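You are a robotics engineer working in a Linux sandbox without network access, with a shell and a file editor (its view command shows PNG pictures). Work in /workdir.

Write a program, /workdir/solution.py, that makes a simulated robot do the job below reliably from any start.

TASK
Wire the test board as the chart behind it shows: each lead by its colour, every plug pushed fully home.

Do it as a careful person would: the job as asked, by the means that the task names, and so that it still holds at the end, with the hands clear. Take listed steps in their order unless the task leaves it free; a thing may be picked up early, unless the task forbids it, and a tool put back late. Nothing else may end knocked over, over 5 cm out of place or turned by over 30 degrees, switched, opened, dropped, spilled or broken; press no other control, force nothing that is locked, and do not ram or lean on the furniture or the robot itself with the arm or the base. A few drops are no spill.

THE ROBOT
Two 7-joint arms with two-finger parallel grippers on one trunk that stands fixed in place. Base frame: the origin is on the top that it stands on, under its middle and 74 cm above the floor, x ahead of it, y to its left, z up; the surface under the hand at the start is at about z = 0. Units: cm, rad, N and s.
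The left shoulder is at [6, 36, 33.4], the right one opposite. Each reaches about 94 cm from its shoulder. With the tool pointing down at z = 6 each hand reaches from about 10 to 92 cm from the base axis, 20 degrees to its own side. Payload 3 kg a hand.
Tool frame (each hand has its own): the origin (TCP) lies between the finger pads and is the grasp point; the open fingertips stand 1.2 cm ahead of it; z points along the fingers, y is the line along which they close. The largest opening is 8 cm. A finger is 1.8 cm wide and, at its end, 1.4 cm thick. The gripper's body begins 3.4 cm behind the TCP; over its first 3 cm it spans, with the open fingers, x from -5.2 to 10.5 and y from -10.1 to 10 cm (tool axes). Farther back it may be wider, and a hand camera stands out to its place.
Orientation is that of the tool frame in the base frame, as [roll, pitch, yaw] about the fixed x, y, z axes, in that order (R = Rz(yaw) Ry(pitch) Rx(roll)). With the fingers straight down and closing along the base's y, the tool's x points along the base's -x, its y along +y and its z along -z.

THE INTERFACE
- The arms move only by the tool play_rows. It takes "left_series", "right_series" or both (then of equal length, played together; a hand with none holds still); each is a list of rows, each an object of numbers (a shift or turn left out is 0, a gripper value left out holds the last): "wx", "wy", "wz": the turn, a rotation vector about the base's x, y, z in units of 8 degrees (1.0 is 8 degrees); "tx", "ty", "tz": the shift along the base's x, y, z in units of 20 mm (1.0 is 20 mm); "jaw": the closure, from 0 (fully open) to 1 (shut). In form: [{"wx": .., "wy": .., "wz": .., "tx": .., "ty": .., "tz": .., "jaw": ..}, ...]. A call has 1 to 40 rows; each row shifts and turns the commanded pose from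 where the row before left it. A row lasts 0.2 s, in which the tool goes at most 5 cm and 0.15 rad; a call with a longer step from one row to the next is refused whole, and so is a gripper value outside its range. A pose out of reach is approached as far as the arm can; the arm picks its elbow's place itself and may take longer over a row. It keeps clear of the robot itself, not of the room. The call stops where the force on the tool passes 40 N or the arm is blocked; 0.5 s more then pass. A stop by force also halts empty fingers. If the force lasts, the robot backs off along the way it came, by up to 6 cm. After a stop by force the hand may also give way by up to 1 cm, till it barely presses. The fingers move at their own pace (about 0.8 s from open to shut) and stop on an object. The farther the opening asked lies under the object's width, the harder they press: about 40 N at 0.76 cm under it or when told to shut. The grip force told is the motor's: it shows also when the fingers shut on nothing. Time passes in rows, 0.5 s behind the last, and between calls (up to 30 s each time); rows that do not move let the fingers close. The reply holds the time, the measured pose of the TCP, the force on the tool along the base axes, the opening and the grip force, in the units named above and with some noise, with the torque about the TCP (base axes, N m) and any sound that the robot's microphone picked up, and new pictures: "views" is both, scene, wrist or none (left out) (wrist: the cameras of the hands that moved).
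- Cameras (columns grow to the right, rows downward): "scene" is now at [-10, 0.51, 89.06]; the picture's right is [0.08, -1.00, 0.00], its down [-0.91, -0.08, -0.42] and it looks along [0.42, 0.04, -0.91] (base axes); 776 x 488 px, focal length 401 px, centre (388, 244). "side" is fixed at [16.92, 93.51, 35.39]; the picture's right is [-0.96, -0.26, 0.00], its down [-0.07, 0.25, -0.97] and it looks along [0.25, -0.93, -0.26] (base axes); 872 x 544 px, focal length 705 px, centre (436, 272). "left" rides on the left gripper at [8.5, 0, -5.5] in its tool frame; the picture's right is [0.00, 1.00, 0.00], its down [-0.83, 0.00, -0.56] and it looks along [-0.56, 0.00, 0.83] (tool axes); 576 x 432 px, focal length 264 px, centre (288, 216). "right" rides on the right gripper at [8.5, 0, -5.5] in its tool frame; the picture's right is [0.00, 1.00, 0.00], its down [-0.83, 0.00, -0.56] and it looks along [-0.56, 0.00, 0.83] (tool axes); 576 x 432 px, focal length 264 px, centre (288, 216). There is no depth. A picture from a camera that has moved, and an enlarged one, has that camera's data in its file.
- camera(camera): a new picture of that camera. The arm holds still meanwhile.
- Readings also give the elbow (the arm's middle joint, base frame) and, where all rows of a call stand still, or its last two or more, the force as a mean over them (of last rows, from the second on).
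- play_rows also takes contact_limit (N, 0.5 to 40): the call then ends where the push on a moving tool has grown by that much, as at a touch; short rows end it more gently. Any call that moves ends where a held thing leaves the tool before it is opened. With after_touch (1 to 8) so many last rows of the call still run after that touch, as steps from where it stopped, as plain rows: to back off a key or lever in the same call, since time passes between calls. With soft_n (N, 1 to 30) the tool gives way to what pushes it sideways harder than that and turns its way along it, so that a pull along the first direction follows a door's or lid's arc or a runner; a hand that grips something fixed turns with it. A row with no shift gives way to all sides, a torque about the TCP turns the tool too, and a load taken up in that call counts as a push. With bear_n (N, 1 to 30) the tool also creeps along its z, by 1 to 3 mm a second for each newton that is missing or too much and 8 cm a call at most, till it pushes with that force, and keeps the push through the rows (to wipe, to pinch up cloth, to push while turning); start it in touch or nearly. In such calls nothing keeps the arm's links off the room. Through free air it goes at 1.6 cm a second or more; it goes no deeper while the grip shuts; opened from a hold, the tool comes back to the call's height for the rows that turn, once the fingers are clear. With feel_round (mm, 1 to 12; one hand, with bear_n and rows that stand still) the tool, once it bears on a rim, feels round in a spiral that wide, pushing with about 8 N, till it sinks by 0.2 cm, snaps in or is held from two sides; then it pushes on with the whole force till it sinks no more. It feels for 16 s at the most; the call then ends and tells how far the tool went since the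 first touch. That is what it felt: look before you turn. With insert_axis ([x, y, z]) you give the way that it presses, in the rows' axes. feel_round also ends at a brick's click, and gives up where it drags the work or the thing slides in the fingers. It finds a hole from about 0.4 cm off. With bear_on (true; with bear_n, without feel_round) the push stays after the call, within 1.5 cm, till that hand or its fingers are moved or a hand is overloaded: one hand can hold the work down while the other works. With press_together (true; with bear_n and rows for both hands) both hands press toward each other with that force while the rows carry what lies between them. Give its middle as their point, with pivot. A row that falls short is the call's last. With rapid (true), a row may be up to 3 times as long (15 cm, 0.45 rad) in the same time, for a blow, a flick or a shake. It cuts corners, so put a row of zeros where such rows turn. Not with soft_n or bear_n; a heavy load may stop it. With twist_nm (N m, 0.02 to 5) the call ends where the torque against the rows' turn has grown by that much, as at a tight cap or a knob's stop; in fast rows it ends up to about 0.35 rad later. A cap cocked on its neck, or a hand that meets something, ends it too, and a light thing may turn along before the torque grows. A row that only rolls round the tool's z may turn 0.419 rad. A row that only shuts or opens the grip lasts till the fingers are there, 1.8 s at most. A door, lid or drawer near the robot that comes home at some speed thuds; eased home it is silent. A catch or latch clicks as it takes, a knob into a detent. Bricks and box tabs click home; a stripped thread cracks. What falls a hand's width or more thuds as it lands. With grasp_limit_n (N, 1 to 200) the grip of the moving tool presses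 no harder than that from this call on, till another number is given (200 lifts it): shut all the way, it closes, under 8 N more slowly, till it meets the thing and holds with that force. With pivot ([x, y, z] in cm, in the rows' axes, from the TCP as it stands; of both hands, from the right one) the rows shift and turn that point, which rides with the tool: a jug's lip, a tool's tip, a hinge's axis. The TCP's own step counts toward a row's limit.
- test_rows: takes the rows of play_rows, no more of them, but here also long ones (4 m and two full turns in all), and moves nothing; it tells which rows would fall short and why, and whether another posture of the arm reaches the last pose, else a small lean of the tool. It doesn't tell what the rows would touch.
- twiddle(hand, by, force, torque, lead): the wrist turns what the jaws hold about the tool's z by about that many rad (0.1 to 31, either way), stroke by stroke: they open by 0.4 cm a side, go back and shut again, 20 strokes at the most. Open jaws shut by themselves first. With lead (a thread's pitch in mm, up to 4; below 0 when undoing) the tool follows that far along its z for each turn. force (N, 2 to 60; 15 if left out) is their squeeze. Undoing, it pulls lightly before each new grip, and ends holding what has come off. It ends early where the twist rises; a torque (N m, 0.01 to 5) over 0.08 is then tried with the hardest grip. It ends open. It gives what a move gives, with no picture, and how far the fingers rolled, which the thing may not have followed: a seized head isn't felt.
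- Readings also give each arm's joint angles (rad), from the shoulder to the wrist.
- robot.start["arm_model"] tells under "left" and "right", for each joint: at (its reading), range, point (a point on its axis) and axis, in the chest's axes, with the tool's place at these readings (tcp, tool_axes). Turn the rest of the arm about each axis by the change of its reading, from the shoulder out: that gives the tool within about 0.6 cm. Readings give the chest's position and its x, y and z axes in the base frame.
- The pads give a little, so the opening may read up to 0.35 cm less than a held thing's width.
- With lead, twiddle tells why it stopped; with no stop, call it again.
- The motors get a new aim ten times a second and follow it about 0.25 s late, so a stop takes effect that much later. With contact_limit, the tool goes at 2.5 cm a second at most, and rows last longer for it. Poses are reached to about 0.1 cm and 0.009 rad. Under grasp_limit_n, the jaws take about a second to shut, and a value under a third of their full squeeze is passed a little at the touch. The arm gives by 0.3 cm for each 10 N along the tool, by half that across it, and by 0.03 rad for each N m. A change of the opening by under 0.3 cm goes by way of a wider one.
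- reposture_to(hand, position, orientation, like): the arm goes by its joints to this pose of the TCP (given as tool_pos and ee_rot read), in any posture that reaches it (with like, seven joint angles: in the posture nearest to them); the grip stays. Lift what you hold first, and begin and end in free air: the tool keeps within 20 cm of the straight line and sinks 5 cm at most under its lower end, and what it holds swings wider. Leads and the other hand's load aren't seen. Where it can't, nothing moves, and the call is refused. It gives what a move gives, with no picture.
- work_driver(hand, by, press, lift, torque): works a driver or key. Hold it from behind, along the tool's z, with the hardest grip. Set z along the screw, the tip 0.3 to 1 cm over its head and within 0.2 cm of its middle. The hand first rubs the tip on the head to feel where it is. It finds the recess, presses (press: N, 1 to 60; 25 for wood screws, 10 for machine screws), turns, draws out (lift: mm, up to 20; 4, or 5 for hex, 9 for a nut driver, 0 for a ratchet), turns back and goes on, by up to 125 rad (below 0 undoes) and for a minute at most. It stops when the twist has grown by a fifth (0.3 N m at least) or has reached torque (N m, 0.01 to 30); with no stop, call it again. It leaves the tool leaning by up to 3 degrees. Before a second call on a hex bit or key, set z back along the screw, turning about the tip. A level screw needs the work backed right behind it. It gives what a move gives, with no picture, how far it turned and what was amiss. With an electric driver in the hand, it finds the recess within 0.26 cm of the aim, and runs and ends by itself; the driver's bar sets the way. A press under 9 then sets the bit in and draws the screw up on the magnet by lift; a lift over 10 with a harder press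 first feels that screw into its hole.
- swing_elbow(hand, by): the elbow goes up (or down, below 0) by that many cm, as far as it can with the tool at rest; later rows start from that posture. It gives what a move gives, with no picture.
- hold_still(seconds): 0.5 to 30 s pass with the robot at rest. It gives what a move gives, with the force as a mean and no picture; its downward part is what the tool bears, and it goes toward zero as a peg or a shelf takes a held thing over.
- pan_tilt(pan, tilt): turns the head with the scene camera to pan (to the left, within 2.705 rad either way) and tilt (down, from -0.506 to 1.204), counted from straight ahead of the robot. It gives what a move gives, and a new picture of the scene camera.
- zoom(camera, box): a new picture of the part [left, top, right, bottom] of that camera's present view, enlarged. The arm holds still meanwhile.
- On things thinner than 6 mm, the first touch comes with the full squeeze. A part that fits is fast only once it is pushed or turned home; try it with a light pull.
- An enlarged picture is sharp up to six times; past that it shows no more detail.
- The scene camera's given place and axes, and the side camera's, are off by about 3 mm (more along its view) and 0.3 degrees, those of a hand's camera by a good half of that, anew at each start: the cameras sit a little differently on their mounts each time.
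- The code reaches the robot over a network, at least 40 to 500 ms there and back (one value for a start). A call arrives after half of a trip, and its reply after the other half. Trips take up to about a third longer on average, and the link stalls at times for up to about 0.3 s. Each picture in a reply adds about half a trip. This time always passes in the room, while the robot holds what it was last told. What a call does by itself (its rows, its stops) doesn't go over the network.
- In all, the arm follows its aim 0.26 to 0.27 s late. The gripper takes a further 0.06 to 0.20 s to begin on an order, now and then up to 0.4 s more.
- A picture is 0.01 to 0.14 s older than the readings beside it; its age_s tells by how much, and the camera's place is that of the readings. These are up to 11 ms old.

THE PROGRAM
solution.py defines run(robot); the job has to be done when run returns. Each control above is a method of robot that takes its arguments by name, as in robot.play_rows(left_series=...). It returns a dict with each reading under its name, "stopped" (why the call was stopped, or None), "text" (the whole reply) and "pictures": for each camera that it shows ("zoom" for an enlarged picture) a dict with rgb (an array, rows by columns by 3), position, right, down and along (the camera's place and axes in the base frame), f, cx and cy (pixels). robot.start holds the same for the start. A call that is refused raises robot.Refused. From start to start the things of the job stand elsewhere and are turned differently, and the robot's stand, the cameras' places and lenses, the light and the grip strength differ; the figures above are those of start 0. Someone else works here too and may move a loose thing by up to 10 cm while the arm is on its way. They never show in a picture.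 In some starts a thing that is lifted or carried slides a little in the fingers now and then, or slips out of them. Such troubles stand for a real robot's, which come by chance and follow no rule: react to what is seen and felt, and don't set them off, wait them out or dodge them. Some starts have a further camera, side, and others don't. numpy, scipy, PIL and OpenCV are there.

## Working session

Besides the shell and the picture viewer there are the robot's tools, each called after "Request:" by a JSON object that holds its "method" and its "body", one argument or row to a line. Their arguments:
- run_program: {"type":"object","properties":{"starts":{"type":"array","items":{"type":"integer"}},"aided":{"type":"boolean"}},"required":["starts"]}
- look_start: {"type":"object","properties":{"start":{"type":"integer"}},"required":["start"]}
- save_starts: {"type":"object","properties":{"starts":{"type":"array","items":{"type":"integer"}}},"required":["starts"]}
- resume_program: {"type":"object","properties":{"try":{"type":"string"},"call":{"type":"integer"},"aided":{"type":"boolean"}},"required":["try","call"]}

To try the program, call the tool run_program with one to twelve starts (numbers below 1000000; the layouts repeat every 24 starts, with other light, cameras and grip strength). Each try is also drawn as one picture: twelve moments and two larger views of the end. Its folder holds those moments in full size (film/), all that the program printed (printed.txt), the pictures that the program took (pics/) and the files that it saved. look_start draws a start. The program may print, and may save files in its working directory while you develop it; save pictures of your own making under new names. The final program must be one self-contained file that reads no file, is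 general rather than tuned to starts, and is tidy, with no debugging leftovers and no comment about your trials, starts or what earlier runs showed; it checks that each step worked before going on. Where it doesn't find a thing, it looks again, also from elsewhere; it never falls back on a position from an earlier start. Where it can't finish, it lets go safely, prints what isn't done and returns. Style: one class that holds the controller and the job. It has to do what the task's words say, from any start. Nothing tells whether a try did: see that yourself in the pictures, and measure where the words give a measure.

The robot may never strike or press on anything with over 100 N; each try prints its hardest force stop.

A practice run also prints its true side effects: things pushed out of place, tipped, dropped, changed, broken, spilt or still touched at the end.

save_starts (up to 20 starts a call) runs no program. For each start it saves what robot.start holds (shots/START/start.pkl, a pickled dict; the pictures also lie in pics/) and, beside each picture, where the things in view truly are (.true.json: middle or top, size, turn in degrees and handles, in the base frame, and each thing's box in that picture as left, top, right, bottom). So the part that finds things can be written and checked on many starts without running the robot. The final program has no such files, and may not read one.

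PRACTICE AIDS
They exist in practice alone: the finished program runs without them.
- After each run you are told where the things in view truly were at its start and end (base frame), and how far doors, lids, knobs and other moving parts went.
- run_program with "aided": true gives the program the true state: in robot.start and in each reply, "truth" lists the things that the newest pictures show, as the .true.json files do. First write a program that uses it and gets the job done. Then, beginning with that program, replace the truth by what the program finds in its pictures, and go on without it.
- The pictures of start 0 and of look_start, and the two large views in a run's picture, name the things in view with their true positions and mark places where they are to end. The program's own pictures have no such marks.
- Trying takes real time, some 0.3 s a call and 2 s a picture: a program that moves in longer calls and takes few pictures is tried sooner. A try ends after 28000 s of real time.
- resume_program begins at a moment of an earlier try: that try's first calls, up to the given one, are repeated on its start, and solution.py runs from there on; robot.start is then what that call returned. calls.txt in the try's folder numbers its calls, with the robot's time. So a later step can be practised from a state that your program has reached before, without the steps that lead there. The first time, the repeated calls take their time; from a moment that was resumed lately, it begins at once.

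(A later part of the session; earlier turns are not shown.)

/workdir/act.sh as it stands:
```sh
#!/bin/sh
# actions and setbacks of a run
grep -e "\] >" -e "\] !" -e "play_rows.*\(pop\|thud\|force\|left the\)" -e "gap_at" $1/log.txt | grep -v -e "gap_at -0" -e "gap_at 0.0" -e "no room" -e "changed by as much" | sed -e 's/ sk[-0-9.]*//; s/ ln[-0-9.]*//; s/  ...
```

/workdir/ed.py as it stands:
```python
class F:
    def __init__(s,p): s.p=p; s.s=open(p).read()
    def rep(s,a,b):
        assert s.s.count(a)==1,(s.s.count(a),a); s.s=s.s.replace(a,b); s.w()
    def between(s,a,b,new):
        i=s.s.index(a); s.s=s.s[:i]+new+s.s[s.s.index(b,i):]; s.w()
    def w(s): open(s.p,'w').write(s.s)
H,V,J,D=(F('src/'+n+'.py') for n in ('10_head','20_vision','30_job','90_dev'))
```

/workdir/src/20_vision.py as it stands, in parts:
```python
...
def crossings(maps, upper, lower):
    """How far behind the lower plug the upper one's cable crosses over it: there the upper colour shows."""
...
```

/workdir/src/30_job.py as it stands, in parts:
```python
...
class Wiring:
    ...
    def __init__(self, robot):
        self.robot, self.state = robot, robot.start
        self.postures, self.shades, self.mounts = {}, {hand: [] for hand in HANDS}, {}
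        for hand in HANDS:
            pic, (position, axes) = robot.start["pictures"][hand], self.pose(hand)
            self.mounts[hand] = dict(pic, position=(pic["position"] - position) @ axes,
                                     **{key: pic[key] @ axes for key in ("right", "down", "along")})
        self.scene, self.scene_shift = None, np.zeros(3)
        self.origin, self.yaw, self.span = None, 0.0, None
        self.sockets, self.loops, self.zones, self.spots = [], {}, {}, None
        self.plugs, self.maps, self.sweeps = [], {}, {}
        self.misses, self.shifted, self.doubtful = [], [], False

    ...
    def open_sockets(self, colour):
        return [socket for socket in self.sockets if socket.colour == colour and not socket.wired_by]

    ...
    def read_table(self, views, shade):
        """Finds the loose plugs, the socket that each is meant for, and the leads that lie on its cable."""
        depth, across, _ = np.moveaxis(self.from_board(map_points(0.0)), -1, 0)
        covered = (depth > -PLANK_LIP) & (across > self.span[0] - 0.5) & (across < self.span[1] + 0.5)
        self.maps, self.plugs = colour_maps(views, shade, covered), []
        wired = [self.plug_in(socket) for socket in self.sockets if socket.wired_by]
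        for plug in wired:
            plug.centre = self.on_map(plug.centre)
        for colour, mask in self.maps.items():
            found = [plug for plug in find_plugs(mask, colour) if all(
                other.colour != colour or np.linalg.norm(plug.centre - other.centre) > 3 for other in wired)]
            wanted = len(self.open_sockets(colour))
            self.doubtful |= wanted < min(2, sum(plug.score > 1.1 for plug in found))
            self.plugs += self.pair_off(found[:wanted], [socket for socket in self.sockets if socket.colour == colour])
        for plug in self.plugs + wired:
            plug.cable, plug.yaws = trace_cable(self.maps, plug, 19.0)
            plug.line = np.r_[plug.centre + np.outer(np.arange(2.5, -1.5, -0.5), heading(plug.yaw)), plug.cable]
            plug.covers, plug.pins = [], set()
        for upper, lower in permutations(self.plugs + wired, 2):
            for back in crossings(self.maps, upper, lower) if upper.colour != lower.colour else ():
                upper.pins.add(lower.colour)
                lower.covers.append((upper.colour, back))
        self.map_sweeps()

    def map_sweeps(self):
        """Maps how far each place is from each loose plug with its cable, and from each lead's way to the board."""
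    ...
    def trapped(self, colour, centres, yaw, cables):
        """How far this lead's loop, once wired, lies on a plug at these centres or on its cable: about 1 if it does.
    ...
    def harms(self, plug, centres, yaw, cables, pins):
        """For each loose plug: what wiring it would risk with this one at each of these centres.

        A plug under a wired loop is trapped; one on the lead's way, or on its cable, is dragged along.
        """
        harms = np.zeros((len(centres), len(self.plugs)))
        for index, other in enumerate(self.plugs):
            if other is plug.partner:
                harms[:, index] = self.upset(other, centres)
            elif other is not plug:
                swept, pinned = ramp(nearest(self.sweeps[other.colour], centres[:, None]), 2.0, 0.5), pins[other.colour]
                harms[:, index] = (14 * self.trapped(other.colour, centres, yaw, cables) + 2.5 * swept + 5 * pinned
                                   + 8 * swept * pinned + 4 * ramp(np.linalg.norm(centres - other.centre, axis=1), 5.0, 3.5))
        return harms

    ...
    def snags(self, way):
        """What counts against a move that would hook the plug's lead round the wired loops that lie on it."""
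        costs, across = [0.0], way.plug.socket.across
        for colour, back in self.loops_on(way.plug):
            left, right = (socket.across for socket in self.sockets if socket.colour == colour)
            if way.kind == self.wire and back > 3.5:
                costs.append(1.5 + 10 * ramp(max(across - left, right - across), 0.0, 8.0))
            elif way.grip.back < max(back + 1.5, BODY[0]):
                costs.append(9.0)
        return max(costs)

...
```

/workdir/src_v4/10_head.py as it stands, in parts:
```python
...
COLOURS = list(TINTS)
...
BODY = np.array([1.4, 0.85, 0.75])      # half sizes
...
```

```bash
cd /workdir && ./act.sh runs/021_start39 | cut -c1-2300; echo; ./act.sh runs/021_start44; echo; ./act.sh runs/021_start37; cat mont.py; YL=48 YR=30 python mont.py 4.6 6 runs/021_start39:0:560
```

```text
[17]wR(30,-5) l 6.4>(20,-4) [34]WrR(38,-25) l 0.0 [59]WrL(41,-15) l -7.8 [84]bL(37,35) l 9.0>(38,46) [100]bR(34,25) r 6.4>(30,29) [116]WgL(27,20) r 5.0 [141]WgR(34,7) r 3.3 g2.3 lo [169]yL(30,1) r 16.1>(23,16) [186]WwL(35,3) l 9.0 lo [212]WbR(31,29) r 2.6 lo [238]WbL(34,32) r -8.0 [263]~yL(24,15) r 5.9>(17,11) bk3.0 g3.4 [278]WwR(24,-9) l -8.0 [303]yL(24,10) r 2.5>(26,5) [313] !fingersosed to 2.1 cm on the yellow lead [342]yR(18,-3) l 5.6>(26,-2) [361]WyL(25,10) r 3.5 [387]WyR(28,-2) l -7.7 [404] !yellow plug has turned in the fingers [414]WyR(28,-3) r -4.5 [427] !yellow plug has turned in the fingers [438]~yR(26,-3) l -1.4>(26,1) bk3.0 g3.2 [453]WyR(29,1) l -6.5 [459] !yellow plug lay on its side [469]~yR(29,-1) l 0.3>(20,1) bk3.0 g3.2 [488]WyR(21,2) r -5.2 [494] !yellow plug lay on its side [509]WyR(21,1) r -1.7 [515] !yellow plug lay on its side [535]~yR(19,2) r 1.8>(23,1) bk3.0 g3.2 [551]WyR(26,1) l -4.4 [557] !yellow plug lay on its side [568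]WyR(24,-1) r -1.3 [578] !fingersosed to 2.01 cm on the yellow lead [583]WyR(24,-1) l 2.6 [593] !fingersosed to 2.06 cm on the yellow lead [598]WyR(24,-1) r 5.7 [608] !fingersosed to 2.01 cm on the yellow lead [613]WyR(25,-1) l 9.6 [619] !yellow plug lay on its side [632]WyR(23,-1) r 10.6 [642] !fingersosed to 2.04 cm on the yellow lead [657]WyR(23,-1) r 14.8 [667] !fingersosed to 2.02 cm on the yellow lead [684]WyR(23,-1) l 18.1 g2.0 [690] !yellow plug lay on its side [713]WyR(23,-1) l 24.5 g2.0 [719] !yellow plug lay on its side [742]WyR(22,-2) r 25.2 [748] !yellow plug lay on its side [770]WyR(22,-2) l 26.0 g2.0 [771] !left hand fell short of its aim [794]WyR(22,-2) r 30.0 [800] !yellow plug lay on its side [834]WyR(22,-3) r 28.7 [840] !yellow plug lay on its side [874]WyR(21,-3) r 29.6 [880] !yellow plug lay on its side [934]~yR(20,-3) l 4.0>(23,1) bk3.0 g3.2 [950]WyR(24,1) r 30.9 [956] !yellow plug lay on its side [962]check () 

[17]wR(36,6) l 3.4>(28,-5) [34]WrL(38,-16) l 0.0 [59]WrR(38,-18) l -6.1 [84]bL(32,48) l 5.7>(38,53) g1.3 [100]bR(36,39) l 3.0>(38,46) [116]WgR(40,21) r 0.0 [141]WgL(39,31) l -6.4 g1.2 [167]wL(33,16) r 8.1>(22,14) [183]WbR(38,46) l 1.6 g1.0 [209]WbL(34,42) r -5.4 g1.1 lo [234]WyL(29,11) r 5.4 [259]~wL(23,15) r 27.9>(21,20) bk3.0 g3.4 [274]~yR(29,1) r 11.0>(20,7) bk5.0 g3.8 [289]~wR(25,5) r 15.5>(23,1) bk5.0 g3.9 [304]~yR(28,2) r 12.1>(20,7) bk5.0 g3.8 [319]WwL(25,21) r 16.1 [339]~yR(27,7) r 19.4>(25,11) bk5.0 g4.1 [354]~wR(29,9) r 17.3>(23,-4) bk5.0 g4.1 [369]~yR(26,-2) r 14.7>(22,7) bk5.0 g3.8 [389]~wR(26,5) r 23.7>(22,-8) bk6.0 g4.0 [395] !white lead was held back on its way [421]~wR(26,4) r 17.3>(23,-1) bk5.0 g3.8 [436]~yR(28,0) r 5.8>(29,11) bk5.0 g3.8 [452]~yR(34,13) r 19.8>(19,10) bk5.0 g3.8 [467]~wR(23,8) r 26.0>(23,-5) bk5.0 g3.8 [482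]~yR(28,-4) r 22.9>(17,11) bk5.0 g3.8 [498]WyR(22,12) r 13.5 g2.0 lo [523]~wR(41,-1) l 11.5>(21,-1) bk7.0 g4.3 [538]WwR(27,3) l 1.0 lo [559]check () [577] gap_at 0.10 

[17]yL(30,-12) l 3.6>(25,-13) [34]gR(31,2) r 2.6>(20,4) [51]WwR(39,-7) l 0.0 [76]WwL(41,3) l -6.8 g1.2 [102]gL(27,12) r 2.2>(22,11) [118]WbR(37,15) r 0.3 [143]WbL(40,24) r -7.1 [168]gL(22,11) r 2.1>(26,19) [185]WgR(21,4) r 0.0 [211]WgL(27,20) r -8.0 [236]yL(25,-13) l 9.7>(26,-2) [252]rR(36,-34) l 5.2>(31,-34) [268]WyR(35,-20) l 1.4 g1.4 [293]WyL(27,-2) l -8.0 [319]rL(42,-26) l 1.9>(37,-22) [335]WrR(31,-34) l 0.0 [360]WrL(37,-21) l -8.0 [381]check () [402] gap_at 0.10 
# one row per run: python mont.py scale run...
from showfit import *
import os
s=float(sys.argv[1]); n=int(sys.argv[2]); ims=[]
for run in sys.argv[3:]:
    run,*lim=run.split(':'); lo,hi=map(int,lim or (0,999))
    Z=zooms(run);row=[]
    for f in sorted(glob.glob(run+'/map_*.png')):
        c=int(f[-7:-4])
        if not lo<=c<=hi: continue
        ks=[k for k in Z if k<=c][-2:]
        a,b=load(Z[ks[0]]),load(Z[ks[1]])
        if abs(a['position'][2]-b['position'][2])>1 or a['position'][2]<60: continue
        im=np.hstack([top(a,8,50,0,int(os.environ.get("YL",48)),s,.7),top(b,8,50,-int(os.environ.get("YR",44)),0,s,.7)])
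        cv2.putText(im,run.split('start')[1]+':'+str(c),(3,im.shape[0]-6),0,.6,(255,0,255),2);row.append(im)
    while len(row)%n: row.append(np.zeros_like(row[0]))
    ims+=row
sv(grid(ims,n),'a')
```

View /workdir/v/a.png

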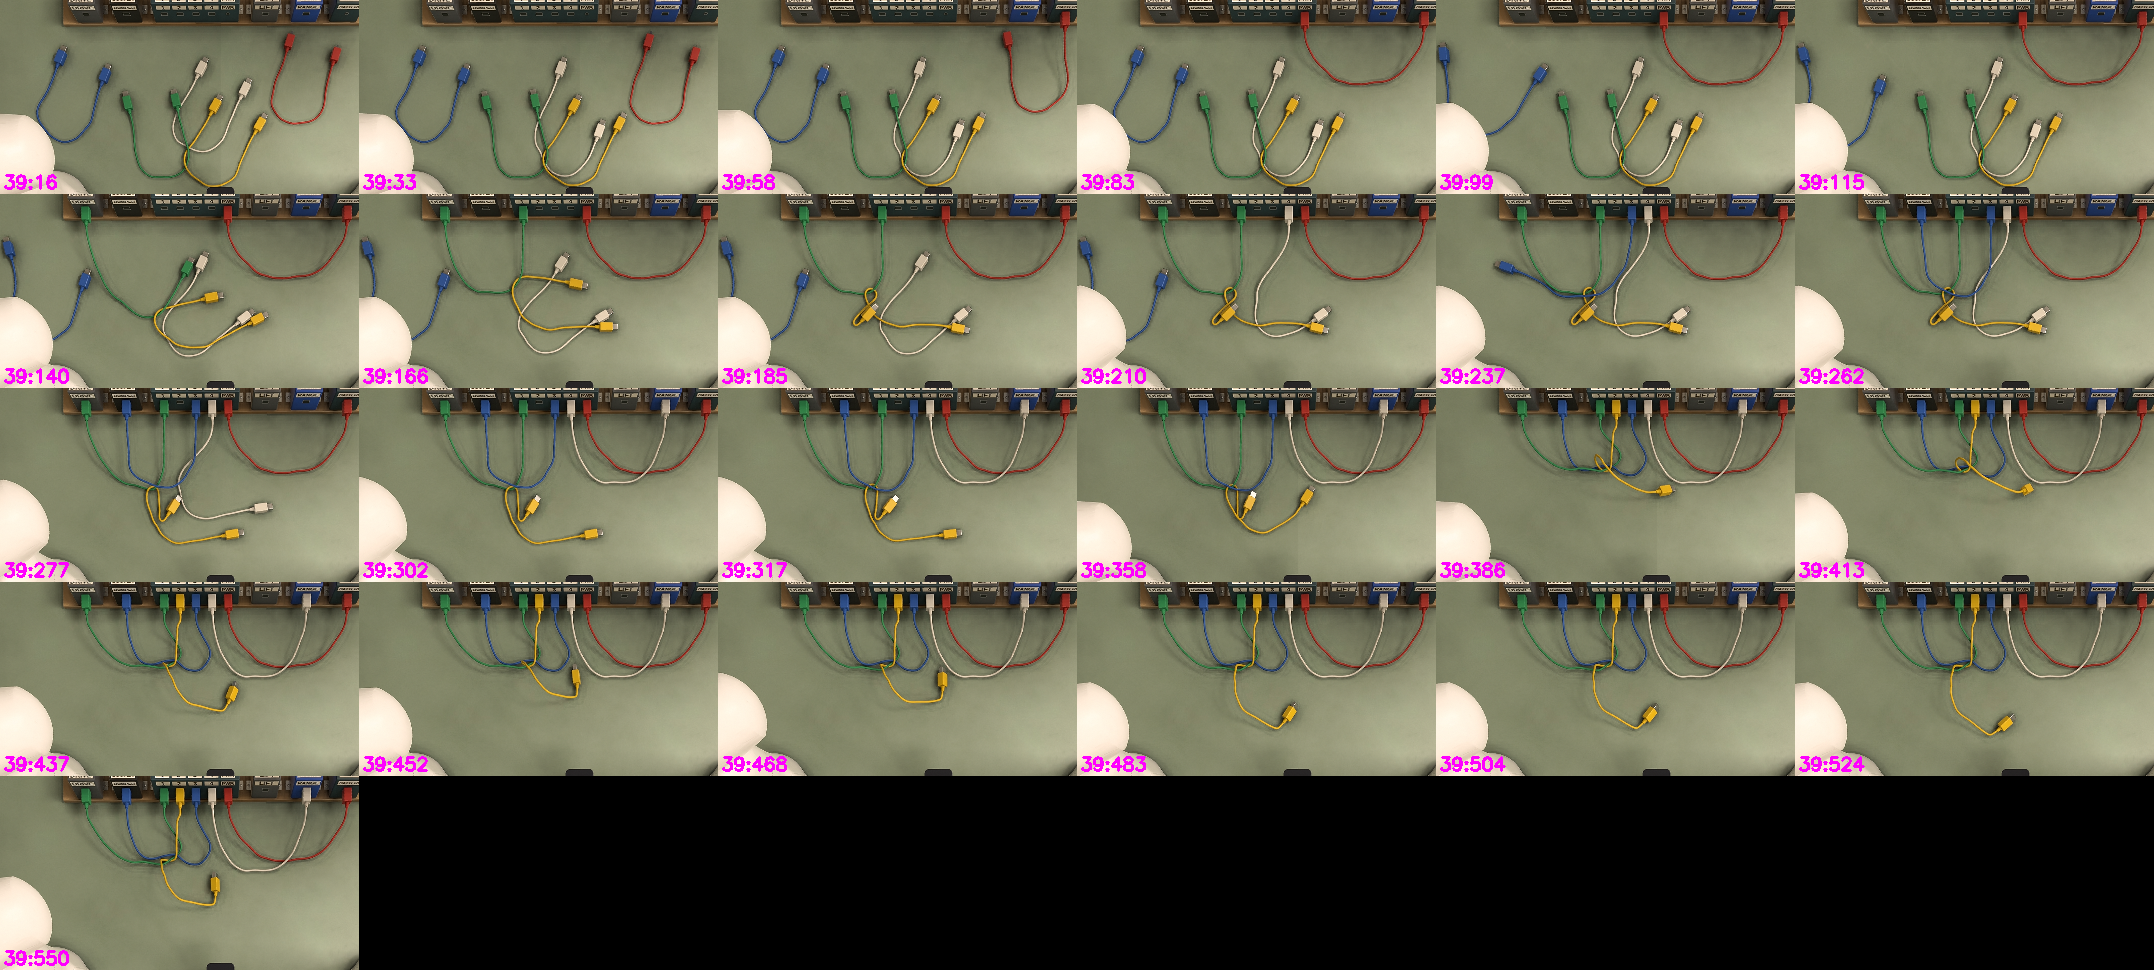

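```bash
cd /workdir && grep -e "plugs" runs/021_start39/log.txt | sed -n '1p;6,9p;15,19p' | cut -c1-260; sed -n '/^\[387\]/,/^\[437\]/p' runs/021_start39/log.txt | cut -c1-150 | grep -v reposture; YL=30 YR=14 python mont.py 11 4 runs/021_start39:115:185
```

```text
[16] plugs r(41,-15,-16) r(38,-25,-18) y(27,1,-28|g11) y(23,-9,-30) g(27,20,14) g(28,10,12|y15) b(37,35,-21) b(33,25,-22) w(35,4,-26|g11) w(30,-5,-25)
[115] plugs y(27,1,-28|g11) y(23,-9,-27) g(27,20,14) g(28,9,12|y15) b(38,46,15) b(31,29,-20) w(35,4,-20|g12) w(21,-5,-21)
[140] plugs y(27,2,-77|g10) y(23,-8,-64) g(34,7,-28|y13) b(38,46,15) b(31,29,-20) w(35,4,-24|y11) w(23,-5,-52|y9)
[166] plugs y(30,1,-101|g12) y(21,-6,-90) b(38,46,15) b(31,29,-20) w(35,4,-32|y4y14) w(23,-5,-57|y4)
[185] plugs y(24,15,-39?1.1) y(21,-4,-100) b(38,46,15) b(31,29,-20) w(35,3,-32|y16) w(24,-5,-52|y4)
[317] plugs y(24,10,-39) y(18,-3,-84)
[358] plugs y(25,10,-24) y(26,-2,-33)
[386] plugs y(28,-2,-82)
[413] plugs y(28,-3,-77)
[437] plugs y(26,-3,-24)
[387] > wire yR(28,-2) l -7.7 sk0.15 ln0.21 bk0.35 sl1.5 cl0.30 g0.3
[392] measure [45.19 -9.36  3.77]
[395]    fit [0.26 0.03 0.27] 0.63 err [ 0.15 -0.47 -1.06] tilt 59 rise -0.0
[398] set_opening 1.66
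[400]    fit [-0.11  0.13  1.2  -0.27] 0.85 err [0.35 0.13 0.11] tilt 59 rise -15.8
[404]    fit [-0.1  -0.02 -0.31 -0.27] 0.90 err [ 0.16  0.16 -0.12] tilt 74 rise -15.6
[404] ! the yellow plug has turned in the fingers
[407] set_opening 3.13
[409] set_opening 5.75
[413] plugs y(28,-3,-77)
[414] > wire yR(28,-3) r -4.5 sk0.15 ln0.21 bk0.85 sl1.5 cl0.30 g0.7
[419] measure [44.81 -9.54  4.28]
[422]    fit [0.35 0.11 0.23] 0.44 err [ 0.63 -0.62 -1.17] tilt 39 rise -0.0
[425] set_opening 1.65
[427]    fit [ 0.06 -0.05  0.42 -0.42] 0.78 err [ 1.   -0.11 -0.69] tilt 42 rise -24.1
[427] ! the yellow plug has turned in the fingers
[430] set_opening 3.14
[432] set_opening 5.75
[437] plugs y(26,-3,-24)
```

View /workdir/v/a.png

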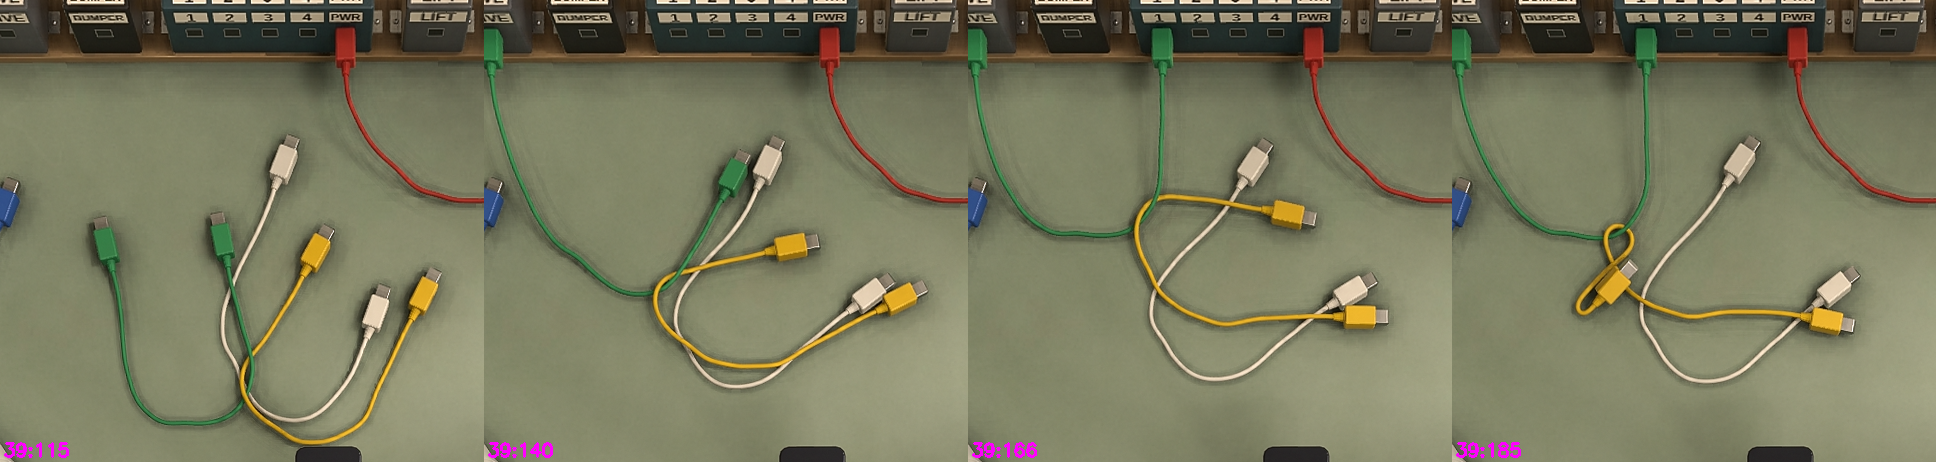

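```bash
cd /workdir && for r in runs/0{16,17,18,19,20,21}_start*; do s=${r##*start}; echo "$((s%24)) $(grep -m1 '] plugs' $r/log.txt | grep -o '[rgbyw]([^)]*|[^)]*)' | sed 's/(\([-0-9]*,[-0-9]*\),[-0-9]*|/(\1|/' | tr '\n' ' ')"; done | sort -n -s -k1,1 | awk '{a[$1]=$0} END{for(k=0;k<24;k++) print a[k]}'; cat plan_sim.py; ls shots | tr '\n' ' '
```

```text
0 w(31,4|y13) w(34,-6|y13) 
1 w(35,20|g17) 
2 g(32,1|w6) 
3 w(41,6|g11) 
4 
5 
6 y(37,1|g18) w(34,9|g16) w(35,-3|y15) 
7 y(31,-21|w6) 
8 r(38,-29|y16) y(39,-21|r11) b(36,30|g16) w(41,-13|y11) 
9 b(35,48|g18) b(42,40|g8) 
10 y(40,-19|r17) 
11 w(39,-9|y19) 
12 w(35,-13|y16) 
13 y(35,-21|r-2r11) w(39,-7|g19) 
14 r(31,-25|y18) g(35,23|b15) b(36,30|g10) 
15 y(27,1|g11) g(28,10|y15) w(35,4|g11) 
16 g(27,2|w6) 
17 g(38,3|b20) 
18 w(41,12|g15) 
19 r(32,-16|w5) y(40,-10|w16) 
20 w(33,16|y15) 
21 y(37,-10|w20) 
22 g(37,21|b20) b(38,27|g7) w(41,13|g13) 
23 y(31,-18|r10) 
# dry run of the planner on drawn tables
from showfit import *
src=open('src/10_head.py').read()+open('src/20_vision.py').read()+open('src/30_job.py').read()
exec(src)
import time
np.set_printoptions(precision=2,suppress=True,linewidth=200)
REL=[('green',23),('blue',14.5),('green',6.6),('yellow',3.3),('blue',0),('white',-3.3),('red',-6.6),('yellow',-14.5),('white',-23),('red',-31.5)]
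Y0={i:5.0 for i in range(24)}; Y0.update({1:10,7:-5,9:15,17:-5,20:15})
RGB=dict(red=(200,30,30),yellow=(230,180,0),green=(0,140,60),blue=(30,60,200),white=(240,240,240))
def build(i):
    w=Wiring.__new__(Wiring); w.scene_shift=np.zeros(3); w.zones={}; w.loops={}; w.sweeps={}; w.misses=[]; w.shifted=[]; w.doubtful=False
    p=load(f'shots/{i}/pics/000_scene'); w.scene=p
    w.lay_out([(c,np.array([46.07,Y0[i]+y,7])) for c,y in REL])
    w.reaches=lambda *a:True; w.pose=lambda h:(np.array(PARK[h]),tool_axes(0.))
    w.measure=lambda h,s:w.place_of(s); w.align_cameras()
    T=json.load(open(f'shots/{i}/pics/000_scene.true.json'))['things']
    leads={}
    for c in COLOURS:
        P=[SimpleNamespace(colour=c,centre=np.array([*t['centre'][:2],.75]),yaw=np.radians(t['yaw']+90)) for t in T if t['name']==c+' plug']
        if len(P)<2: return None,None
        leads[c]=sorted(P,key=lambda p:-p.centre[1])
    return w,leads
def observe(w,leads,order):
    w.maps={c:np.zeros(map_points(0).shape[:2],np.float32) for c in COLOURS}; w.plugs=[]; im=np.full(w.maps['red'].shape+(3,),(120,140,120),np.uint8)
    shapes={c:cable_shapes(leads[c][0].centre[None],leads[c][0].yaw,leads[c][1],1)[0] for c in COLOURS}
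    for c in order:
        m=np.zeros(im.shape[:2],np.uint8)
        cv2.polylines(m,[map_pixels([leads[c][0].centre,*shapes[c],leads[c][1].centre]).astype(np.int32)],False,1,4)
        for p in leads[c]: cv2.fillPoly(m,[map_pixels(p.centre+np.array([(1.4,.85,0),(1.4,-.85,0),(-1.4,-.85,0),(-1.4,.85,0)])@turned(p.yaw).T).astype(np.int32)],1)
        for k in w.maps: w.maps[k][m>0]=k==c
        im[m>0]=RGB[c]
    for c in COLOURS:
        S=[s for s in w.sockets if s.colour==c]
        for e,p in enumerate(leads[c]):
            if S[e].wired_by: continue
            sh=shapes[c][::1-2*e]; sh=np.r_[[p.centre-1.5*heading(p.yaw)],sh]; sh=np.linspace(sh[:-1],sh[1:],2,endpoint=False,axis=1).reshape(-1,3)
            p.cable=sh[:38]; d=p.cable[:-1]-p.cable[1:]; p.yaws=np.r_[p.yaw,np.arctan2(d[:,1],d[:,0])]; p.line=np.r_[[p.centre+heading(p.yaw),p.centre],p.cable]; p.socket=S[e]; p.side=1-2*e; p.partner=leads[c][1-e]; p.score=1.3
            p.distances=distance_map([p.centre+2.6*heading(p.yaw),*p.cable])
            p.covers=[(d,10.) for d in order[order.index(c)+1:] if nearest(p.distances,np.r_[shapes[d],[q.centre for q in leads[d]]][None])[0]<.5]
            p.pins={d for d in order[:order.index(c)] if nearest(p.distances,np.r_[shapes[d],[q.centre for q in leads[d]]][None])[0]<.5}
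            w.plugs.append(p)
    w.map_sweeps()
    return im
import os; V=os.environ.get('V'); ims=[];tot=0
for i in map(int,sys.argv[2:]):
    w,leads=build(i)
    if not w: print(i,'skip'); continue
    order=list(np.random.default_rng(i+int(sys.argv[1])).permutation(COLOURS)); out=[]; t=time.time(); row=[]
    for step in range(24):
        im=observe(w,leads,order); row.append(im[70:,100:-100])
        if not w.plugs: break
        ch=w.decide()
        if not ch: out.append('STALL'); break
        p=ch.plug; n=p.colour[0]+'LR'[p.side<0]
        order.remove(p.colour); order.append(p.colour)
        if ch.kind==w.wire:
            inside=sum(q.harms[0,w.rank(p)] for q in w.plugs)
            out.append(n.upper()+(f'!{inside:.0f}' if inside>1.5 else '')+('^' if p.covers else '')+(f'(g{ch.grip.cost:.0f})' if ch.grip.cost>2.5 else '')); q=w.plug_in(p.socket); p.centre,p.yaw=q.centre,q.yaw; p.socket.wired_by=ch.hand
            o=p.partner; d=o.centre-p.centre; d[2]=0; L=np.linalg.norm(d)
            if not o.socket.wired_by:
                o.yaw=-p.side*max(-p.side*o.yaw,ramp(L,13,29)*(.9-.03*d[0])); E=min(L,26-.28*d[0]); o.centre=at_height(p.centre+d*E/L,.75)
                if L>30: o.centre[0]=min(o.centre[0],37.5)
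        else:
            out.append(f'{n.lower()}{"^" if p.covers else ""}{"~" if ch.grip.back>2 else ""}>{ch.end[0][0]:.0f},{ch.end[0][1]:.0f}'); p.centre=at_height(ch.end[0]+(ch.grip.back,0,0),.75); p.yaw=0.0; w.shifted.append(p.colour); tot+=1
    print(i,' '.join(out),round((time.time()-t)/len(out),1))
    ims+=row
print('shifts',tot)
sv(cv2.resize(grid(ims,5),None,fx=.38,fy=.38,interpolation=cv2.INTER_AREA),'a')
0 1 10 11 12 13 14 15 16 17 18 19 2 20 21 22 23 3 4 5 6 7 8 9 
```

```bash
cd /workdir && YL=40 YR=20 python mont.py 5.2 6 runs/021_start44:0:560
```

```text
(no output)
```

View /workdir/v/a.png

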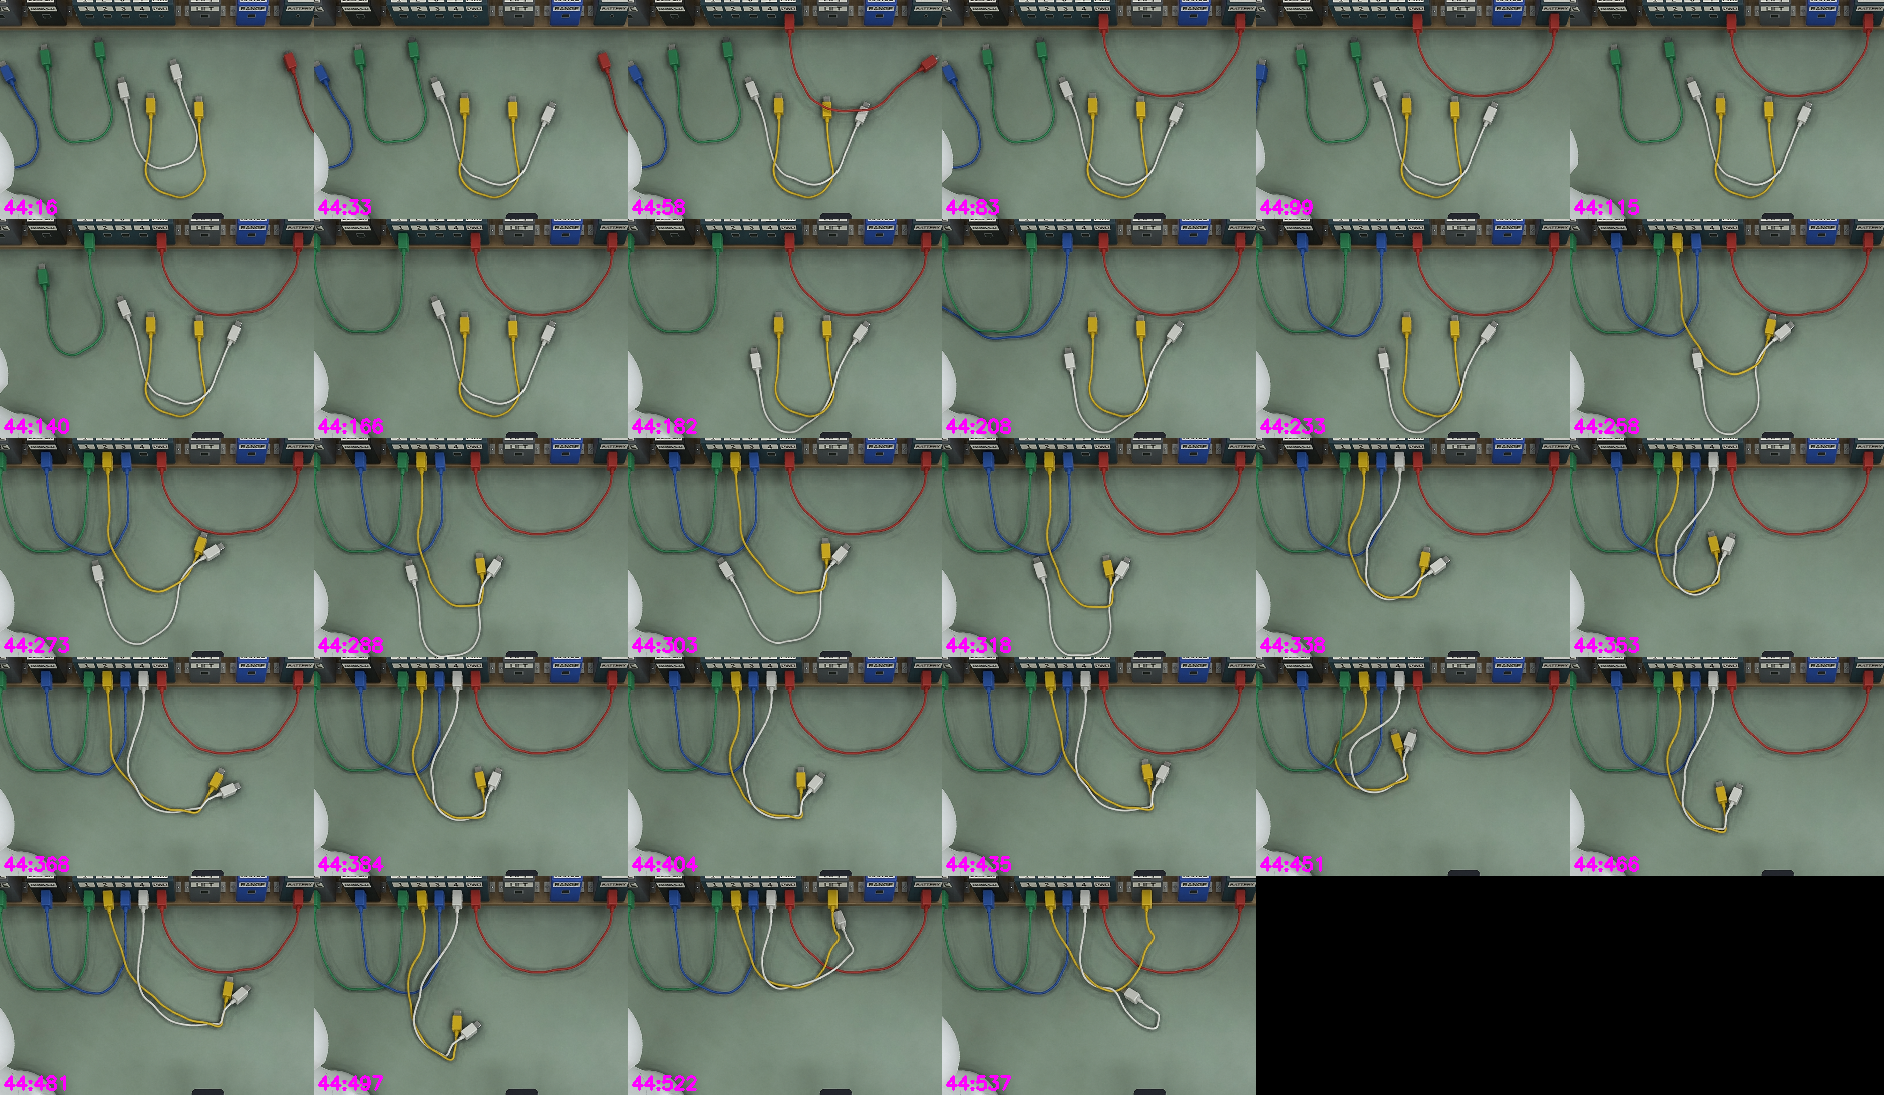

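```bash
cd /workdir && cp -r src src_v5 && cat why.py && python - <<'E'
from ed import *
J.rep('self.plugs, self.maps, self.sweeps = [], {}, {}','self.plugs, self.maps, self.sweeps, self.hooks = [], {}, {}, {}')
J.between('        for upper, lower in permutations(self.plugs + wired, 2):','        self.map_sweeps()','''        over = set()
        for upper, lower in permutations(self.plugs + wired, 2):
            for back in crossings(self.maps, upper, lower) if upper.colour != lower.colour else ():
                upper.pins.add(lower.colour)
                lower.covers.append((upper.colour, back))
                over.add((upper.colour, lower.colour))
        # Two leads that each cross over the other are hooked together, and stay so.
        self.hooks = {colour: {upper for upper, lower in over if lower == colour and (lower, upper) in over} for colour in COLOURS}
''')
J.rep('''                harms[:, index] = (14 * self.trapped(other.colour, centres, yaw, cables) + 2.5 * swept + 5 * pinned
''','''                trapped = np.max([self.trapped(colour, centres, yaw, cables) for colour in {other.colour} | self.hooks[other.colour]
                                  if colour != plug.colour and self.open_sockets(colour)], 0)
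                harms[:, index] = (14 * trapped + 2.5 * swept + 5 * pinned
''')
J.rep('''            elif way.grip.back < max(back + 1.5, BODY[0]):
''','''            elif way.kind != self.wire and colour in self.hooks[way.plug.colour]:
                costs.append(22.0)
            elif way.grip.back < max(back + 1.5, BODY[0]):
''')
E
for c in 16 115 140 166; do python why.py runs/021_start39 $c | tail -12 | cut -c1-200; done
```

```text
# planner costs at a survey: python why.py run call
from off import *
import time
w=at(sys.argv[1],int(sys.argv[2]))
w.reaches=lambda *a:True; w.pose=lambda h:(np.array(PARK[h]),tool_axes(0.))
keep={}
bw=w.best_way
def spy(ways,gain):
    keep['ways']=ways; return bw(ways,gain)
w.best_way=spy
t=time.time(); c=w.decide(); print('time',time.time()-t)
nm=lambda p:p.colour[0]+('L' if p.side>0 else 'R')
print('targets',[nm(p) for p in w.plugs])
for p in w.plugs: print(nm(p),p.centre[:2],round(np.degrees(p.yaw)),{k[0]:round(v,1) for k,v in p.covers},'harms',p.harms[0])
for y in keep['ways']:
    g=y.grip
    if g: print(nm(y.plug),y.kind.__name__,y.hand[0],f'g{g.cost:.1f} sk{g.skew:.2f} ln{g.lean} bk{g.back} min{np.min(y.costs):.1f} total {y.cost:.1f}',y.end[0][:2].round())Traceback (most recent call last):
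  File "/workdir/why.py", line 4, in <module>
    w=at(sys.argv[1],int(sys.argv[2]))
  File "/workdir/off.py", line 18, in at
    w.read_table([(p,p['rgb'].shape[0]) for p in pics],w.shades['scene'])
                                                       ~~~~~~~~^^^^^^^^^
KeyError: 'scene'
Traceback (most recent call last):
  File "/workdir/why.py", line 4, in <module>
    w=at(sys.argv[1],int(sys.argv[2]))
  File "/workdir/off.py", line 18, in at
    w.read_table([(p,p['rgb'].shape[0]) for p in pics],w.shades['scene'])
                                                       ~~~~~~~~^^^^^^^^^
KeyError: 'scene'
Traceback (most recent call last):
  File "/workdir/why.py", line 4, in <module>
    w=at(sys.argv[1],int(sys.argv[2]))
  File "/workdir/off.py", line 18, in at
    w.read_table([(p,p['rgb'].shape[0]) for p in pics],w.shades['scene'])
                                                       ~~~~~~~~^^^^^^^^^
KeyError: 'scene'
Traceback (most recent call last):
  File "/workdir/why.py", line 4, in <module>
    w=at(sys.argv[1],int(sys.argv[2]))
  File "/workdir/off.py", line 18, in at
    w.read_table([(p,p['rgb'].shape[0]) for p in pics],w.shades['scene'])
                                                       ~~~~~~~~^^^^^^^^^
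KeyError: 'scene'
```

```bash
cd /workdir && sed -i "s/w.shades\['scene'\]/table_shade(w.scene)/" off.py && sed -i 's/^for y in keep\[.ways.\]:/print("hooks",{k:v for k,v in w.hooks.items() if v})\nfor y in sorted((y for y in keep["ways"] if y.grip),key=lambda y:y.cost)[:6]:/' why.py && cat off.py && for c in 16 115 166; do echo "== $c"; python why.py runs/021_start39 $c | cut -c1-200; done
```

```text
# offline Wiring at a survey of a run
from showfit import *
exec(open('src/10_head.py').read()+open('src/20_vision.py').read()+open('src/30_job.py').read())
np.set_printoptions(precision=2,suppress=True,linewidth=200)
REL=[('green',23),('blue',14.5),('green',6.6),('yellow',3.3),('blue',0),('white',-3.3),('red',-6.6),('yellow',-14.5),('white',-23),('red',-31.5)]
def at(run,call,y0=None,open_=()):
    w=Wiring.__new__(Wiring); import os,pickle
    st=sorted(f for f in glob.glob(run+'/state_*.pkl') if int(f[-7:-4])<=call)
    if st: vars(w).update(pickle.load(open(st[-1],'rb'))); w.sweeps={}
    else:
        w.scene_shift=np.zeros(3); w.zones={}; w.loops={}; w.sweeps={}; w.misses=[]; w.shifted=[]; w.doubtful=False
        w.scene=load(sorted(glob.glob(run+'/pics/*_scene.png'))[-1][:-4]); w.shades={'scene':table_shade(w.scene)}
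        w.lay_out([(c,np.array([46.07,y0+y,7])) for c,y in REL]); w.measure=lambda h,s:w.place_of(s); w.align_cameras()
        for i,s in enumerate(w.sockets): s.wired_by=None if i in open_ else 'left'
    Z=zooms(run); ks=[k for k in Z if k<=call and load(Z[k])['position'][2]>60][-2:]
    pics=[load(Z[k]) for k in ks]
    for p in pics: p['position']=p['position']+w.scene_shift
    w.read_table([(p,p['rgb'].shape[0]) for p in pics],table_shade(w.scene))
    return w
== 16
time 1.969125747680664
targets ['rL', 'rR', 'yL', 'yR', 'gL', 'gR', 'bL', 'bR', 'wL', 'wR']
rL [ 40.79 -15.13] -16 {} harms [ 0.   0.   0.   0.   0.   0.   0.   0.  20.7 20.7]
rR [ 37.87 -25.15] -18 {} harms [0. 0. 0. 0. 0. 0. 0. 0. 0. 0.]
yL [26.76  1.03] -28 {'g': np.float64(11.0)} harms [0.  0.  0.  0.  5.  5.  0.  0.  2.5 2.5]
yR [22.71 -8.59] -30 {} harms [0.   0.   3.24 0.   0.   0.   0.   0.   0.   0.  ]
gL [27.33 20.  ] 14 {} harms [0.  0.  0.  0.  0.  0.  2.5 2.5 0.  0. ]
gR [27.81  9.53] 12 {'y': np.float64(14.6)} harms [ 0.    0.    7.23  7.23  0.    0.   16.5  16.5  11.63 11.63]
bL [37.28 34.56] -21 {} harms [0.   0.   0.   0.   0.   0.   0.   0.88 0.   0.  ]
bR [33.37 24.91] -22 {} harms [ 0.   0.  14.  14.  16.5 16.5 12.   0.   0.   0. ]
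wL [35.03  3.92] -26 {'g': np.float64(10.6)} harms [ 0.    0.   16.5  16.5  14.   14.   15.29 15.29  0.    0.  ]
wR [30.48 -5.48] -25 {} harms [ 8.4  8.4 16.5 16.5 14.  14.   0.   0.   0.   0. ]
hooks {'yellow': {'green'}, 'green': {'yellow'}}
wR shift l g0.0 sk0.00 ln0.21 bk0.35 min0.0 total 6.4 [20. -4.]
wR shift r g0.0 sk0.00 ln0.21 bk0.35 min0.0 total 6.8 [20. -4.]
rR wire l g0.0 sk0.00 ln0.21 bk0.35 min0.0 total 8.4 [ 43. -27.]
rL wire l g0.2 sk0.00 ln0.31 bk0.35 min0.2 total 8.6 [43. -2.]
rL wire r g0.2 sk0.00 ln0.31 bk0.35 min0.2 total 8.6 [43. -2.]
rR wire r g0.9 sk0.00 ln0.21 bk0.35 min1.4 total 9.8 [ 43. -27.]
== 115
time 2.9095959663391113
targets ['yL', 'yR', 'gL', 'gR', 'bL', 'bR', 'wL', 'wR']
yL [26.74  1.04] -28 {'g': np.float64(11.0)} harms [0.  0.  5.  5.  0.  0.  2.5 2.5]
yR [22.83 -8.72] -27 {} harms [3.2  0.   0.   0.   0.   0.   2.4  3.99]
gL [27.33 20.  ] 14 {} harms [0.  0.  0.  0.  2.5 2.5 0.  0. ]
gR [27.75  9.45] 12 {'y': np.float64(14.6)} harms [ 8.5   8.5   0.    0.   16.5  16.5   5.44  5.44]
bL [37.83 45.76] 15 {} harms [0.  0.  0.  0.  0.  2.1 0.  0. ]
bR [30.9  29.28] -20 {} harms [ 0.  0.  0.  0. 12.  0.  0.  0.]
wL [34.95  3.82] -20 {'g': np.float64(12.3)} harms [16.5  16.5  14.   14.   15.12 15.12  0.    5.54]
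wR [21.39 -4.56] -21 {} harms [2.5  4.09 0.   0.   0.   0.   0.   0.  ]
hooks {'yellow': {'green'}, 'green': {'yellow'}}
wL wire l g0.0 sk0.00 ln0.21 bk0.35 min0.0 total 10.3 [43.  2.]
wL wire r g0.0 sk0.00 ln0.21 bk0.35 min0.0 total 10.3 [43.  2.]
wL shift r g0.0 sk0.00 ln0.21 bk0.35 min0.0 total 17.0 [20.  4.]
wL shift l g0.0 sk0.00 ln0.21 bk0.35 min0.0 total 17.4 [20.  4.]
yR shift l g1.3 sk-0.45 ln0.21 bk0.35 min1.3 total 17.7 [ 26. -14.]
gL shift r g0.0 sk0.00 ln0.21 bk0.35 min0.0 total 18.8 [21. 19.]
== 166
time 4.878728151321411
targets ['yL', 'yR', 'bL', 'bR', 'wL', 'wR']
yL [30.21  0.69] -101 {'g': np.float64(12.2)} harms [ 0.    6.   11.2  11.2  18.91 18.91]
yR [20.94 -5.89] -90 {} harms [3.59 0.   0.   0.   5.   9.  ]
bL [37.83 45.78] 15 {} harms [0.   0.   0.   2.12 0.   0.  ]
bR [30.89 29.29] -20 {} harms [ 0.  0. 12.  0.  0.  0.]
wL [34.74  3.67] -32 {'y': np.float64(14.3)} harms [16.5  16.5  14.79 14.79  0.    5.38]
wR [23.23 -5.16] -57 {'y': np.float64(4.0)} harms [2.5 6.5 0.  0.  0.  0. ]
hooks {'yellow': {'green'}, 'green': {'yellow'}}
wL shift r g0.0 sk0.00 ln0.21 bk0.35 min0.0 total 18.3 [23. 16.]
wL shift l g0.0 sk0.00 ln0.21 bk0.35 min0.0 total 21.6 [26.  5.]
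wL draw_aside r g4.5 sk0.00 ln0.0 bk8.0 min4.5 total 22.8 [15. 16.]
wL wire l g0.0 sk0.00 ln0.21 bk0.35 min0.0 total 23.9 [43.  2.]
wL wire r g0.0 sk0.00 ln0.21 bk0.35 min0.0 total 23.9 [43.  2.]
yR draw_aside l g4.5 sk0.40 ln0.0 bk5.0 min4.5 total 26.5 [ 24. -22.]
```

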